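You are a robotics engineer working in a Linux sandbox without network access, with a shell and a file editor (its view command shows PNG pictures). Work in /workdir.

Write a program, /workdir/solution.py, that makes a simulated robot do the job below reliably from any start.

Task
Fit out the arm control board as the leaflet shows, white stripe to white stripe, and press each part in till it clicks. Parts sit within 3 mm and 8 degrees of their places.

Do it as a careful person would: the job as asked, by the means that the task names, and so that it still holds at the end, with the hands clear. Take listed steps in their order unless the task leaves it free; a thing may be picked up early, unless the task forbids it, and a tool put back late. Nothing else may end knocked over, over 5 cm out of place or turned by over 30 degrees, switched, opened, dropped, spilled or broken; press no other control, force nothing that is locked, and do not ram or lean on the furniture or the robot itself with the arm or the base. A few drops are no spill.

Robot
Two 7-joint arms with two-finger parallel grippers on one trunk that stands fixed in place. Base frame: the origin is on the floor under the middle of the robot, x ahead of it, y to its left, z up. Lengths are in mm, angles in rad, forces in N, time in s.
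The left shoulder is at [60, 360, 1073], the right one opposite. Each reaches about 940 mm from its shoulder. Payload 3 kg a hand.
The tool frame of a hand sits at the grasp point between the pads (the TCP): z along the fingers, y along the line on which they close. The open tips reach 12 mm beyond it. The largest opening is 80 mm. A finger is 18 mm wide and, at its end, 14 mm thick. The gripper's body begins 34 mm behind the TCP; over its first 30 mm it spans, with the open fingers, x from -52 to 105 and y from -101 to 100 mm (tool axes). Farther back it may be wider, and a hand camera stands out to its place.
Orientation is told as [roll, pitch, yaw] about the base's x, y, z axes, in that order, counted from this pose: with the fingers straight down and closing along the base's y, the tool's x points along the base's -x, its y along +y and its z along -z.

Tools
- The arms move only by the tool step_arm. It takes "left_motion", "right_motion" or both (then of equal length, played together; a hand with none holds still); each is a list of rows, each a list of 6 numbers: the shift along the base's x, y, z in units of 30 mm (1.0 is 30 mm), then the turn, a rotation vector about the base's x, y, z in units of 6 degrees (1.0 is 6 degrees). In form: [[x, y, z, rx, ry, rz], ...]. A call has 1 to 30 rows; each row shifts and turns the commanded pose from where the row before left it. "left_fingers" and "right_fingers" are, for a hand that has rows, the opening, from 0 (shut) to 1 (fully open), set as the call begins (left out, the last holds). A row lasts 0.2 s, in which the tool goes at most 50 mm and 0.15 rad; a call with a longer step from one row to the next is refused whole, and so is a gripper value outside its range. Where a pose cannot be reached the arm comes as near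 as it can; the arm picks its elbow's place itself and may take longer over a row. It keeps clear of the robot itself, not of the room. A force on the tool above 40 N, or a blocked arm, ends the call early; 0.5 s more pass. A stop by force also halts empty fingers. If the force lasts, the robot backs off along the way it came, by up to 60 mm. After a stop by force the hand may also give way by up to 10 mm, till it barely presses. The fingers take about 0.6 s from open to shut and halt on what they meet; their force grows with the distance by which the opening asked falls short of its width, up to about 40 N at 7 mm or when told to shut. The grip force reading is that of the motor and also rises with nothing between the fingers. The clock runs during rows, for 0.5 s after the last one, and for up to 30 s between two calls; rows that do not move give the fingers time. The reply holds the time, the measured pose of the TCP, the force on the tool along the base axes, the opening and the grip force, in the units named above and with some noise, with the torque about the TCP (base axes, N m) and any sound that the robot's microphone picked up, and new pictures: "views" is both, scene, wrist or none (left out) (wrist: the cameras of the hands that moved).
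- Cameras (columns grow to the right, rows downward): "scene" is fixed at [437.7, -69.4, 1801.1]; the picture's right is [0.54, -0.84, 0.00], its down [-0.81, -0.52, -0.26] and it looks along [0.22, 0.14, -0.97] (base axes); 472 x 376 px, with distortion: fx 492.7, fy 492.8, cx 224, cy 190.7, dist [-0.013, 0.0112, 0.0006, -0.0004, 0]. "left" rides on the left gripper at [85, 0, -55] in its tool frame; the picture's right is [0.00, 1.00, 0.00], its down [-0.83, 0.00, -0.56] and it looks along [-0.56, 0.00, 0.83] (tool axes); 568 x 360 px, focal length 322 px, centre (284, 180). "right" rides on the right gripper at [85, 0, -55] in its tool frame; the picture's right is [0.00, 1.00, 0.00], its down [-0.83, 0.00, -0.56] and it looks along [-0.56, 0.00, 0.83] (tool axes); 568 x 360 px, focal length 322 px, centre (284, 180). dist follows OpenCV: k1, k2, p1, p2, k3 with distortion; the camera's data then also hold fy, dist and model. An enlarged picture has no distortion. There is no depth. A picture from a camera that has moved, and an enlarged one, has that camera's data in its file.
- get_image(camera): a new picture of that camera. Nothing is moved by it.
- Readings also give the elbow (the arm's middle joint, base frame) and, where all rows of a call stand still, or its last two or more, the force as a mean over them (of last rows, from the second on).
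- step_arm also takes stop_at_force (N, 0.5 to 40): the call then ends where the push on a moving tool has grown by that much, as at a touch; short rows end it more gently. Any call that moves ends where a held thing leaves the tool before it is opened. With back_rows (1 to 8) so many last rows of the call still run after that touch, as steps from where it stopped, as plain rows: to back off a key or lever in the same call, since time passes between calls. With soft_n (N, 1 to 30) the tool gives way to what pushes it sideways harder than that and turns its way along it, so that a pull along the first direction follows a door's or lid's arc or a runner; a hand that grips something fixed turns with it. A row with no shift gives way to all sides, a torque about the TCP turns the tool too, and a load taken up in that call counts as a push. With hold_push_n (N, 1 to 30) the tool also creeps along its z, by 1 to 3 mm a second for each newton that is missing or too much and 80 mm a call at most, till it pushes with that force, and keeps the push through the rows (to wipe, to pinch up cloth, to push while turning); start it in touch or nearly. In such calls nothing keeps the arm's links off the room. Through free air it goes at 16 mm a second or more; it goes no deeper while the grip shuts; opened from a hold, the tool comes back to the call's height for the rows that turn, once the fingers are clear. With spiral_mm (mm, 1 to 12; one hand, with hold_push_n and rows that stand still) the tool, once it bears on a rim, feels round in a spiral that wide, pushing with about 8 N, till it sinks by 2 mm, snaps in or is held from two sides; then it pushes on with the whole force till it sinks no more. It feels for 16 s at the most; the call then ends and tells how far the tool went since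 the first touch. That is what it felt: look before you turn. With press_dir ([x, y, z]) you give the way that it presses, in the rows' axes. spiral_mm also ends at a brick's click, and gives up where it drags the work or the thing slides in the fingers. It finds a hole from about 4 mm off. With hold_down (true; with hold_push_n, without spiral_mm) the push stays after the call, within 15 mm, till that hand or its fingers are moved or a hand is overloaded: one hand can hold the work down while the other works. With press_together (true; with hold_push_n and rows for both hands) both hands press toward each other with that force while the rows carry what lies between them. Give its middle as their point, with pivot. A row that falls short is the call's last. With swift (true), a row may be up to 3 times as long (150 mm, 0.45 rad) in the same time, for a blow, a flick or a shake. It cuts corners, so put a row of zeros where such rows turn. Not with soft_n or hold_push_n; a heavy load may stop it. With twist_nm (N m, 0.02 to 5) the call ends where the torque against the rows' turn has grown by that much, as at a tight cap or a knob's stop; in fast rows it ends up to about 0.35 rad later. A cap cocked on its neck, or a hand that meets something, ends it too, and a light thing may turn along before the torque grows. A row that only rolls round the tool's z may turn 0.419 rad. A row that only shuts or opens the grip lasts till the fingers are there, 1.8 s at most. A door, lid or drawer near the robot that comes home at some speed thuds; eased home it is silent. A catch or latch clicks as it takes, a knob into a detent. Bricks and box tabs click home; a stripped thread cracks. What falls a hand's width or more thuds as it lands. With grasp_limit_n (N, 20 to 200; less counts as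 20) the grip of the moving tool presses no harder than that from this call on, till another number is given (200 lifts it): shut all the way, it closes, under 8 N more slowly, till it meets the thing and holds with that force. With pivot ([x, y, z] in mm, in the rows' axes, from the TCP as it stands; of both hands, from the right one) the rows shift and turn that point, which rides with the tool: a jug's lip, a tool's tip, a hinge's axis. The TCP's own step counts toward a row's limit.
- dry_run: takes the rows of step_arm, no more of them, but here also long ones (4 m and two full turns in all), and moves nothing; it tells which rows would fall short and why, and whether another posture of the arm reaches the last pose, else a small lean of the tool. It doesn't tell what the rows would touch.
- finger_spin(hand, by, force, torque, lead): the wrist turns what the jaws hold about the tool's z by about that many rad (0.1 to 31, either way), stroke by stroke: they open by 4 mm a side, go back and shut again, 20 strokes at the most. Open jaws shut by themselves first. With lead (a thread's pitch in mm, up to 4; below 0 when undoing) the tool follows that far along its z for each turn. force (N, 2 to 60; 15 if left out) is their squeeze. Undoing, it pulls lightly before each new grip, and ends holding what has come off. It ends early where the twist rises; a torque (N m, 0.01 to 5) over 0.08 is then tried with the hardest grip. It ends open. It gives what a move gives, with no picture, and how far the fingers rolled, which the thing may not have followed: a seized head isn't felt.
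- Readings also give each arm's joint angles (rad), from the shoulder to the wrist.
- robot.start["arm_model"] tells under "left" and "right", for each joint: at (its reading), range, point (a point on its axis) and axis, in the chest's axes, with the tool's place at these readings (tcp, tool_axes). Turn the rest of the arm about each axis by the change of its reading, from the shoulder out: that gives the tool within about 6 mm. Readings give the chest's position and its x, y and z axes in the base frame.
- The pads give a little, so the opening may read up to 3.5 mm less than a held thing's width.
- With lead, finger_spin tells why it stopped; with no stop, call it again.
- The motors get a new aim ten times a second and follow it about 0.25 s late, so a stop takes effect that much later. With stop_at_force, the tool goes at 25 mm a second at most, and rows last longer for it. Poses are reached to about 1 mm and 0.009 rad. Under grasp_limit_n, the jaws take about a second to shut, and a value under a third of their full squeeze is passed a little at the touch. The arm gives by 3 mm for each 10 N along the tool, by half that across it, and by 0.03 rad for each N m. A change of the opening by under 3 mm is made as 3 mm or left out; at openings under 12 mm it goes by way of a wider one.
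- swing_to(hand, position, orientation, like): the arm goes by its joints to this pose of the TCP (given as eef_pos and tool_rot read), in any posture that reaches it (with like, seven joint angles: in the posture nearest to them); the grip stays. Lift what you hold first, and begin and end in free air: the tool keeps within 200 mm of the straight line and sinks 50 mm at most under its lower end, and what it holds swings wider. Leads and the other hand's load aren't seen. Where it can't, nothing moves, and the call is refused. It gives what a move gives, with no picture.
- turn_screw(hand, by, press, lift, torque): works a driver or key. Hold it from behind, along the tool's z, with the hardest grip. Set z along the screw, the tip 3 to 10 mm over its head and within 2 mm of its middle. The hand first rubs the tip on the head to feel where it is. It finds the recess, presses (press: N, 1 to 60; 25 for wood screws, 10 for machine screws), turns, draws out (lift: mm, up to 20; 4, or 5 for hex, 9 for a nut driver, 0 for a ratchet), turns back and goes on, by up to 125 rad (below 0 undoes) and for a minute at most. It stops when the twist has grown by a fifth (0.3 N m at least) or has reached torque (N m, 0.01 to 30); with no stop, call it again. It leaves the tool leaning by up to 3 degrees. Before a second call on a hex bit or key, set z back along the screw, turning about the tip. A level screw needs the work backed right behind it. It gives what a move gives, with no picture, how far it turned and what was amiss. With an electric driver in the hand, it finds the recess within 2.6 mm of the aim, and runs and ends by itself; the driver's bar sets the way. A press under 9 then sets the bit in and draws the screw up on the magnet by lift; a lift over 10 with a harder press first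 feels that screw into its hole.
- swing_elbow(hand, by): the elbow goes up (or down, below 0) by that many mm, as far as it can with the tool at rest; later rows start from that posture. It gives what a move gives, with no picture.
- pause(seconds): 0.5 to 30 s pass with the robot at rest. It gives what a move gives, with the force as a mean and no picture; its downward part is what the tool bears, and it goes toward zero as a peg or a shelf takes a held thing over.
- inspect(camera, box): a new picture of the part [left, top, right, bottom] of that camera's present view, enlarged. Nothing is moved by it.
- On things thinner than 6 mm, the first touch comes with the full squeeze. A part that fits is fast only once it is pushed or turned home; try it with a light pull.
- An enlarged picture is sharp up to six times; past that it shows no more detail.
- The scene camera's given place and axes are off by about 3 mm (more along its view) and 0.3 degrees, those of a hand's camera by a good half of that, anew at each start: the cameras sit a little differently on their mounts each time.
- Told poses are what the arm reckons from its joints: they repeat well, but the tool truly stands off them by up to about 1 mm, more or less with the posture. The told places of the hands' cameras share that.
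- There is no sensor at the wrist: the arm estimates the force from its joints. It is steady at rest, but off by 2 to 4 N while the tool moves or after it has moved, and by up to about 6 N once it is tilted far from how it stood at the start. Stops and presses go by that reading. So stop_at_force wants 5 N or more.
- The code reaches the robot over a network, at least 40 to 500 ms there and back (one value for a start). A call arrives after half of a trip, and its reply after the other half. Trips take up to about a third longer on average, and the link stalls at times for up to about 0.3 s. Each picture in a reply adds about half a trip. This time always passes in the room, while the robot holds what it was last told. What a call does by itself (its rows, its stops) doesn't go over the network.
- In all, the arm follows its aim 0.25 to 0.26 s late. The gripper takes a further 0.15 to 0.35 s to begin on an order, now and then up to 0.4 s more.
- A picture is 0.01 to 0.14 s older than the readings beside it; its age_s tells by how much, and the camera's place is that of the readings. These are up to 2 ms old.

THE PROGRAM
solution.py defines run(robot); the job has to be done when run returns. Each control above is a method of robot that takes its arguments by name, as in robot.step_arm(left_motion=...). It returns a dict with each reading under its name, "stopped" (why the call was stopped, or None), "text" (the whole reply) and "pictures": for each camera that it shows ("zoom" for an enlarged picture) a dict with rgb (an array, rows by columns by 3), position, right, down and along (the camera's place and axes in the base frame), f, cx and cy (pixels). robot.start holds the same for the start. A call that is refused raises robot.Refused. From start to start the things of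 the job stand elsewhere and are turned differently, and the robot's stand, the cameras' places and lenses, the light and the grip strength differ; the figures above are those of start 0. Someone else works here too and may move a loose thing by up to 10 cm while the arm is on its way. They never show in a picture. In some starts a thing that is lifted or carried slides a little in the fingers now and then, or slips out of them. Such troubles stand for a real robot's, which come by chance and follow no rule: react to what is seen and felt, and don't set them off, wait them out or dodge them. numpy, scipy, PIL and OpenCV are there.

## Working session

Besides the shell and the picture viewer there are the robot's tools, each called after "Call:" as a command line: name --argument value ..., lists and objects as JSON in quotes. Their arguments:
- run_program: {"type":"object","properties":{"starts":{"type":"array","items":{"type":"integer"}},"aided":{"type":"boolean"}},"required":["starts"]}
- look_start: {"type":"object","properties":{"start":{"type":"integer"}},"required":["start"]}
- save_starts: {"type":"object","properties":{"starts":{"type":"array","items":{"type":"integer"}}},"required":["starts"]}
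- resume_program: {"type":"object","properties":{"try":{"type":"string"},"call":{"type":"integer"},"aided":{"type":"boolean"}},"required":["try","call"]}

Start 0 reads:
time_s: 0.0
left_eef_pos: [401.5, 401.9, 1011.9]
left_tool_rot: [0.0, 0.0, 0.0]
left_contact_force: [0.0, 0.0, 0.0]
left_torque: [0.0, 0.0, 0.0]
left_gripper_width: 79.9
left_gripper_force: 0.1
left_joint angles: [-0.168, -0.569, 0.047, 2.784, 0.031, 0.927, -0.147]
left_elbow: [-39.1, 339.0, 1384.0]
right_eef_pos: [408.0, -42.1, 1068.0]
right_tool_rot: [0.0, 0.0, 0.0]
right_contact_force: [0.0, 0.0, 0.0]
right_torque: [0.0, 0.0, 0.0]
right_gripper_width: 79.9
right_gripper_force: 0.1
right_joint angles: [0.637, -0.223, 0.098, 2.328, 0.024, 1.035, 0.719]
right_elbow: [62.9, -347.9, 1398.9]
chest position: [-0.0, -0.2, 1072.9]
chest axes: [[1.0, 0.0, 0.0], [0.0, 1.0, 0.0], [0.0, 0.0, 1.0]]
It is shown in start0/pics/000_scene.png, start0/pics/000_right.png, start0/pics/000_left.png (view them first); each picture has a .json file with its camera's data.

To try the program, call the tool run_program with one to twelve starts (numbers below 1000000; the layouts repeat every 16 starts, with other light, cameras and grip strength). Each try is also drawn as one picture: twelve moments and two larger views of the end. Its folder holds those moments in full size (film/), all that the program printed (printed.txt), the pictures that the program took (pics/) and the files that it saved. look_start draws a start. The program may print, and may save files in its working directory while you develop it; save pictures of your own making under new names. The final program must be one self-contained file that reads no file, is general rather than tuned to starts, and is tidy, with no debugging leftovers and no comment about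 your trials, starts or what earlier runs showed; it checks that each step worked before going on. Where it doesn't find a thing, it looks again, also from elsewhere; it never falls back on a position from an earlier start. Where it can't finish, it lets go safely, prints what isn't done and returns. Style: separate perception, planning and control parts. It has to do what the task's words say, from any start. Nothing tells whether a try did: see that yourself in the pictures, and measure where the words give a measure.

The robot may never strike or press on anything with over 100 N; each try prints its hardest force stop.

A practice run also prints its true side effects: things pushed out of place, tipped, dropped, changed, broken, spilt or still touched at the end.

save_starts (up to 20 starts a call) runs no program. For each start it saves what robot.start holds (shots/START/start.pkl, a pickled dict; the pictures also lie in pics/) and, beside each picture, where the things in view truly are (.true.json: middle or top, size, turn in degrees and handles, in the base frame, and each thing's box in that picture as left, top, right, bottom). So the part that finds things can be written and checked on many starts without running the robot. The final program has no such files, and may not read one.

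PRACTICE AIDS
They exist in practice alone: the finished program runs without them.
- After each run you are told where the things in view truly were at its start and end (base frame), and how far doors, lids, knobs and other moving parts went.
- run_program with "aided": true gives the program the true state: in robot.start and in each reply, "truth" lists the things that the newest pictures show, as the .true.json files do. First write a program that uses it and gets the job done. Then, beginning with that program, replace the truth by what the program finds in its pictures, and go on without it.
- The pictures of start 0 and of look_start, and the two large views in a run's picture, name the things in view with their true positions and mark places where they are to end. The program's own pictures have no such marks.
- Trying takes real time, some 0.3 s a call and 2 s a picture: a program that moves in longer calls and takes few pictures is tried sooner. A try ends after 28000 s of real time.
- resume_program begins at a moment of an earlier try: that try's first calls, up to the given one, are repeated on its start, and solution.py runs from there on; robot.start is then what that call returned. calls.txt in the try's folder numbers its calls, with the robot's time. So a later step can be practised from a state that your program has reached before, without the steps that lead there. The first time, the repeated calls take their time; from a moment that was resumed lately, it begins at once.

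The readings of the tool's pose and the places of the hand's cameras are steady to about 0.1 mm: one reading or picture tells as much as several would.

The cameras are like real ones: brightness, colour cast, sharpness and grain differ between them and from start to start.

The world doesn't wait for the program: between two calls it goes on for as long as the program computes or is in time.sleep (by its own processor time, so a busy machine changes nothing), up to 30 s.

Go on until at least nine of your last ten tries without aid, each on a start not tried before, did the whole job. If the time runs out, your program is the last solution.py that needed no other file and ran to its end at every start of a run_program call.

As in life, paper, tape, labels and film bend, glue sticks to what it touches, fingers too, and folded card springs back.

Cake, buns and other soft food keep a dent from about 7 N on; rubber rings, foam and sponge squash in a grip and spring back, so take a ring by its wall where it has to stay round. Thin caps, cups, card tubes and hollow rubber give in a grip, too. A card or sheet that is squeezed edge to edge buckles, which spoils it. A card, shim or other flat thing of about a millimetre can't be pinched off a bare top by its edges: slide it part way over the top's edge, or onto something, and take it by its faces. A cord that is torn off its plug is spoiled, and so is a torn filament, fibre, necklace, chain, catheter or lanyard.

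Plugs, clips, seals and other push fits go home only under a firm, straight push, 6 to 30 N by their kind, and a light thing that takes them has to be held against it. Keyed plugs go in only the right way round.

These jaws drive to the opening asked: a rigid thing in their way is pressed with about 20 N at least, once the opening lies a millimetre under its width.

```bash
cd /workdir; ls -laR . | head -60; cat start0/pics/*.json; nproc; free -g; python3 -c "import cv2, scipy, numpy; print(cv2.__version__, scipy.__version__, numpy.__version__)"
```

```text
.:
total 16
drwxr-xr-x  4 agent agent 4096 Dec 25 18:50 .
drwxr-xr-x 22 root  root  4096 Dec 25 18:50 ..
drwxr-xr-x  2 agent agent 4096 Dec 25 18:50 pics
drwxr-xr-x  3 agent agent 4096 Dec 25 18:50 start0

./pics:
total 8
drwxr-xr-x 2 agent agent 4096 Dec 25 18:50 .
drwxr-xr-x 4 agent agent 4096 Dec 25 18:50 ..

./start0:
total 12
drwxr-xr-x 3 agent agent 4096 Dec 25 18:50 .
drwxr-xr-x 4 agent agent 4096 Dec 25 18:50 ..
drwxr-xr-x 2 agent agent 4096 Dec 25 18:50 pics

./start0/pics:
total 996
drwxr-xr-x 2 agent agent   4096 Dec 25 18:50 .
drwxr-xr-x 3 agent agent   4096 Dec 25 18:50 ..
-rw-r--r-- 1 agent agent    194 Jan  1  1970 000_left.json
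-rw-r--r-- 1 agent agent 340903 Jan  1  1970 000_left.png
-rw-r--r-- 1 agent agent    193 Jan  1  1970 000_right.json
-rw-r--r-- 1 agent agent 319748 Jan  1  1970 000_right.png
-rw-r--r-- 1 agent agent    272 Jan  1  1970 000_scene.json
-rw-r--r-- 1 agent agent 330345 Jan  1  1970 000_scene.png
{"position": [316.4, 401.3, 1067.1], "right": [-0.0002, 1.0, 0.0017], "down": [0.8268, -0.0009, 0.5624], "along": [0.5624, 0.0015, -0.8268], "f": 321.9, "cx": 284.0, "cy": 180.0, "age_s": 0.047}{"position": [323.0, -42.3, 1122.7], "right": [-0.0011, 1.0, 0.0017], "down": [0.8267, -0.0001, 0.5627], "along": [0.5627, 0.0021, -0.8267], "f": 321.9, "cx": 284.0, "cy": 180.0, "age_s": 0.04}{"position": [437.7, -69.4, 1801.1], "right": [0.5423, -0.8402, 0.0], "down": [-0.812, -0.5241, -0.2567], "along": [0.2156, 0.1392, -0.9665], "f": 492.7, "cx": 224.0, "cy": 190.7, "fy": 492.8, "dist": [-0.013, 0.0112, 0.0006, -0.0004, 0], "model": "radial", "age_s": 0.04}2
               total        used        free      shared  buff/cache   available
Mem:               3           0           3           0           0           3
Swap:              0           0           0
4.12.0 1.16.1 2.3.5
```

View /workdir/start0/pics/000_scene.png

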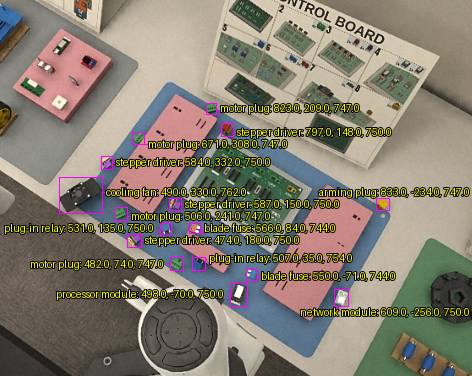

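View /workdir/start0/pics/000_right.png

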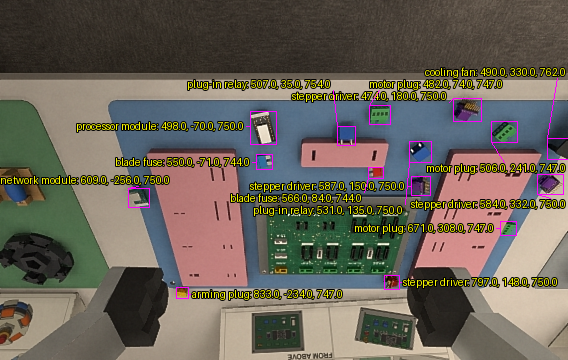

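View /workdir/start0/pics/000_left.png

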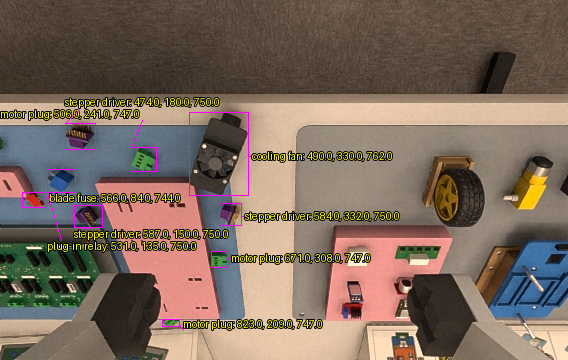

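Call:
save_starts --starts '[0,1,2,3,4,5,6,7,8,9,10,11,12,13,14,15]'

```text
shots/0: start.pkl, pics/000_scene.true.json, pics/000_right.true.json, pics/000_left.true.json
shots/1: start.pkl, pics/000_scene.true.json, pics/000_right.true.json, pics/000_left.true.json
shots/2: start.pkl, pics/000_scene.true.json, pics/000_right.true.json, pics/000_left.true.json
shots/3: start.pkl, pics/000_scene.true.json, pics/000_right.true.json, pics/000_left.true.json
shots/4: start.pkl, pics/000_scene.true.json, pics/000_right.true.json, pics/000_left.true.json
shots/5: start.pkl, pics/000_scene.true.json, pics/000_right.true.json, pics/000_left.true.json
shots/6: start.pkl, pics/000_scene.true.json, pics/000_right.true.json, pics/000_left.true.json
shots/7: start.pkl, pics/000_scene.true.json, pics/000_right.true.json, pics/000_left.true.json
shots/8: start.pkl, pics/000_scene.true.json, pics/000_right.true.json, pics/000_left.true.json
shots/9: start.pkl, pics/000_scene.true.json, pics/000_right.true.json, pics/000_left.true.json
shots/10: start.pkl, pics/000_scene.true.json, pics/000_right.true.json, pics/000_left.true.json
shots/11: start.pkl, pics/000_scene.true.json, pics/000_right.true.json, pics/000_left.true.json
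shots/12: start.pkl, pics/000_scene.true.json, pics/000_right.true.json, pics/000_left.true.json
shots/13: start.pkl, pics/000_scene.true.json, pics/000_right.true.json, pics/000_left.true.json
shots/14: start.pkl, pics/000_scene.true.json, pics/000_right.true.json, pics/000_left.true.json
shots/15: start.pkl, pics/000_scene.true.json, pics/000_right.true.json, pics/000_left.true.json
```

Call:
look_start --start 1

```text
time_s: 0.0
left_eef_pos: [541.5, 300.3, 1019.6]
left_tool_rot: [0.0, 0.0, 0.0]
left_contact_force: [0.0, 0.0, 0.0]
left_torque: [0.0, 0.0, 0.0]
left_gripper_width: 79.9
left_gripper_force: 0.1
left_joint angles: [0.063, -0.122, 0.059, 2.353, 0.009, 0.911, 0.115]
left_elbow: [103.1, 352.0, 1397.1]
right_eef_pos: [664.1, -178.6, 1056.2]
right_tool_rot: [0.0, 0.0, 0.002]
right_contact_force: [0.0, 0.0, 0.0]
right_torque: [0.0, 0.0, 0.0]
right_gripper_width: 79.9
right_gripper_force: 0.0
right_joint angles: [0.204, 0.264, 0.096, 1.761, -0.028, 1.119, 0.307]
right_elbow: [216.0, -319.1, 1357.0]
chest position: [0.2, 0.0, 1073.1]
chest axes: [[1.0, 0.0, 0.0], [0.0, 1.0, 0.0], [0.0, 0.0, 1.0]]
pictures: runs/002_start1/pics/000_scene.png, runs/002_start1/pics/000_right.png, runs/002_start1/pics/000_left.png
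```

```bash
cd /workdir; ls -R shots/0 runs; cat shots/0/pics/000_scene.true.json; echo; python3 -c "
import pickle
s=pickle.load(open('shots/0/start.pkl','rb'))
for k,v in s.items():
    if k=='pictures':
        for c,p in v.items(): print(c,{a:(b if a!='rgb' else b.shape) for a,b in p.items()})
    else: print(k,v)
"; pip list 2>/dev/null
```

```text
runs:
002_start1

runs/002_start1:
pics

runs/002_start1/pics:
000_left.json
000_left.png
000_right.json
000_right.png
000_scene.json
000_scene.png

shots/0:
pics
start.pkl

shots/0/pics:
000_left.json
000_left.png
000_left.true.json
000_right.json
000_right.png
000_right.true.json
000_scene.json
000_scene.png
000_scene.true.json
{"time_s": 0.0, "things": [{"name": "stepper driver", "centre": [587.0, 150.0, 750.0], "size": [16.0, 23.0, 22.0], "yaw": -78.0, "tilt": 97, "foot_top_z": [741.0, 759.0], "box": [169, 198, 181, 210]}, {"name": "motor plug", "centre": [506.0, 241.0, 747.0], "size": [22.0, 10.0, 21.0], "yaw": -32.0, "tilt": 90, "foot_top_z": [742.0, 752.0], "box": [115, 207, 127, 220]}, {"name": "stepper driver", "centre": [474.0, 180.0, 750.0], "size": [16.0, 23.0, 22.0], "yaw": -15.0, "tilt": 97, "foot_top_z": [741.0, 759.0], "box": [127, 234, 141, 247]}, {"name": "motor plug", "centre": [823.0, 209.0, 747.0], "size": [22.0, 10.0, 21.0], "yaw": -44.0, "tilt": 90, "foot_top_z": [742.0, 752.0], "box": [206, 103, 216, 114]}, {"name": "stepper driver", "centre": [797.0, 148.0, 750.0], "size": [16.0, 23.0, 22.0], "yaw": 91.0, "tilt": 97, "foot_top_z": [741.0, 759.0], "box": [221, 123, 233, 136]}, {"name": "motor plug", "centre": [671.0, 308.0, 747.0], "size": [22.0, 10.0, 21.0], "yaw": -6.0, "tilt": 90, "foot_top_z": [742.0, 752.0], "box": [132, 132, 144, 144]}, {"name": "stepper driver", "centre": [584.0, 332.0, 750.0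], "size": [16.0, 23.0, 22.0], "yaw": -111.0, "tilt": 97, "foot_top_z": [741.0, 759.0], "box": [101, 156, 112, 169]}, {"name": "motor plug", "centre": [482.0, 74.0, 747.0], "size": [22.0, 10.0, 21.0], "yaw": -88.0, "tilt": 90, "foot_top_z": [742.0, 752.0], "box": [170, 257, 183, 270]}, {"name": "arming plug", "centre": [833.0, -234.0, 747.0], "size": [20.0, 10.0, 31.0], "yaw": -102.0, "tilt": 82, "foot_top_z": [739.0, 754.0], "box": [376, 198, 389, 210]}, {"name": "blade fuse", "centre": [566.0, 84.0, 744.0], "size": [19.0, 5.0, 19.0], "yaw": -167.0, "tilt": 90, "foot_top_z": [742.0, 747.0], "box": [189, 223, 200, 233]}, {"name": "blade fuse", "centre": [550.0, -71.0, 744.0], "size": [19.0, 5.0, 19.0], "yaw": 11.0, "tilt": 90, "foot_top_z": [742.0, 747.0], "box": [246, 269, 257, 280]}, {"name": "plug-in relay", "centre": [507.0, 35.0, 754.0], "size": [19.0, 15.0, 22.0], "yaw": -89.0, "tilt": 123, "foot_top_z": [742.0, 767.0], "box": [192, 257, 205, 270]}, {"name": "plug-in relay", "centre": [531.0, 135.0, 750.0], "size": [19.0, 15.0, 22.0], "yaw": 137.0, "tilt": 90, "foot_top_z": [742.0, 757.0], "box": [160, 223, 171, 234]}, {"name": "processor module", "centre": [498.0, -70.0, 750.0], "size": [23.0, 42.0, 16.0], "yaw": -78.0, "tilt": 0, "foot_top_z": [742.0, 758.0], "box": [230, 283, 247, 306]}, {"name": "network module", "centre": [609.0, -256.0, 750.0], "size": [20.0, 30.0, 16.0], "yaw": 99.0, "tilt": 0, "foot_top_z": [742.0, 758.0], "box": [334, 289, 348, 306]}, {"name": "cooling fan", "centre": [490.0, 330.0, 762.0], "size": [86.0, 40.0, 41.0], "yaw": 156.0, "tilt": 1, "foot_top_z": [740.0, 783.0], "box": [59, 177, 102, 213]}]}
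stopped None
text time_s: 0.0
left_eef_pos: [401.5, 401.9, 1011.9]
left_tool_rot: [0.0, 0.0, 0.0]
left_contact_force: [0.0, 0.0, 0.0]
left_torque: [0.0, 0.0, 0.0]
left_gripper_width: 79.9
left_gripper_force: 0.1
left_joint angles: [-0.168, -0.569, 0.047, 2.784, 0.031, 0.927, -0.147]
left_elbow: [-39.1, 339.0, 1384.0]
right_eef_pos: [408.0, -42.1, 1068.0]
right_tool_rot: [0.0, 0.0, 0.0]
right_contact_force: [0.0, 0.0, 0.0]
right_torque: [0.0, 0.0, 0.0]
right_gripper_width: 79.9
right_gripper_force: 0.1
right_joint angles: [0.637, -0.223, 0.098, 2.328, 0.024, 1.035, 0.719]
right_elbow: [62.9, -347.9, 1398.9]
chest position: [-0.0, -0.2, 1072.9]
chest axes: [[1.0, 0.0, 0.0], [0.0, 1.0, 0.0], [0.0, 0.0, 1.0]]
time_s 0.0
left_eef_pos [401.5, 401.9, 1011.9]
left_tool_rot [0.0, 0.0, 0.0]
left_contact_force [0.0, 0.0, 0.0]
left_torque [0.0, 0.0, 0.0]
left_gripper_width 79.9
left_gripper_force 0.1
left_joint angles [-0.168, -0.569, 0.047, 2.784, 0.031, 0.927, -0.147]
left_elbow [-39.1, 339.0, 1384.0]
right_eef_pos [408.0, -42.1, 1068.0]
right_tool_rot [0.0, 0.0, 0.0]
right_contact_force [0.0, 0.0, 0.0]
right_torque [0.0, 0.0, 0.0]
right_gripper_width 79.9
right_gripper_force 0.1
right_joint angles [0.637, -0.223, 0.098, 2.328, 0.024, 1.035, 0.719]
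right_elbow [62.9, -347.9, 1398.9]
chest position [-0.0, -0.2, 1072.9]
chest axes [[1.0, 0.0, 0.0], [0.0, 1.0, 0.0], [0.0, 0.0, 1.0]]
scene {'position': array([ 437.7,  -69.4, 1801.1]), 'right': array([ 0.5423, -0.8402,  0.    ]), 'down': array([-0.812 , -0.5241, -0.2567]), 'along': array([ 0.2156,  0.1392, -0.9665]), 'f': 492.7, 'cx': 224.0, 'cy': 190.7, 'fy': 492.8, 'dist': array([-0.013 ,  0.0112,  0.0006, -0.0004,  0.    ]), 'model': 'radial', 'age_s': 0.04, 'rgb': (376, 472, 3)}
right {'position': array([ 323. ,  -42.3, 1122.7]), 'right': array([-0.0011,  1.    ,  0.0017]), 'down': array([ 8.267e-01, -1.000e-04,  5.627e-01]), 'along': array([ 0.5627,  0.0021, -0.8267]), 'f': 321.9, 'cx': 284.0, 'cy': 180.0, 'age_s': 0.04, 'rgb': (360, 568, 3)}
left {'position': array([ 316.4,  401.3, 1067.1]), 'right': array([-2.0e-04,  1.0e+00,  1.7e-03]), 'down': array([ 0.8268, -0.0009,  0.5624]), 'along': array([ 0.5624,  0.0015, -0.8268]), 'f': 321.9, 'cx': 284.0, 'cy': 180.0, 'age_s': 0.047, 'rgb': (360, 568, 3)}
arm_model {'left': {'at': [-0.16808, -0.56933, 0.04765, 2.78397, 0.03176, 0.9266, -0.14713], 'range': [[-2.86234, 2.86234], [-1.72788, 1.72788], [-2.86234, 2.86234], [0.10472, 3.03687], [-2.86234, 2.86234], [-0.57596, 3.12414], [-3.64774, 2.07694]], 'point': [[60.0, 360.0, 0.0], [60.0, 360.0, 0.0], [-107.9, 331.5, 266.2], [-38.8, 339.2, 310.6], [314.3, 388.9, 145.9], [314.3, 388.9, 145.9], [401.3, 401.8, 38.9]], 'axis': [[0.0, 0.0, -1.0], [-0.1673, 0.9859, 0.0], [0.5314, 0.0902, -0.8423], [-0.1275, 0.9915, 0.0257], [-0.791, -0.1173, 0.6005], [-0.1464, 0.9892, 0.0003], [0.0, -0.0003, 1.0]], 'slides': [False, False, False, False, False, False, False], 'tcp': [401.3, 401.9, -61.1], 'tool_axes': [[-1.0, 0.0002, 0.0], [0.0002, 1.0, 0.0003], [0.0, 0.0003, -1.0]]}, 'right':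 {'at': [0.63757, -0.22358, 0.09791, 2.32757, 0.02513, 1.03585, 0.7196], 'range': [[-2.86234, 2.86234], [-1.72788, 1.72788], [-2.86234, 2.86234], [0.10472, 3.03687], [-2.86234, 2.86234], [-0.57596, 3.12414], [-3.64774, 2.07694]], 'point': [[60.0, -360.0, 0.0], [60.0, -360.0, 0.0], [3.7, -401.7, 308.1], [63.2, -347.6, 326.3], [341.8, -100.3, 201.8], [341.8, -100.3, 201.8], [408.0, -42.2, 94.9]], 'axis': [[0.0, 0.0, 1.0], [-0.5953, 0.8035, 0.0], [-0.1781, -0.132, 0.9751], [-0.669, 0.7429, -0.0217], [0.6469, 0.5677, -0.5091], [-0.6596, 0.7516, 0.0], [0.0006, 0.0005, -1.0]], 'slides': [False, False, False, False, False, False, False], 'tcp': [408.1, -42.1, -5.1], 'tool_axes': [[-1.0, -0.0006, -0.0006], [-0.0006, 1.0, 0.0005], [0.0006, 0.0005, -1.0]]}}
```

View /workdir/runs/002_start1/pics/000_scene.png

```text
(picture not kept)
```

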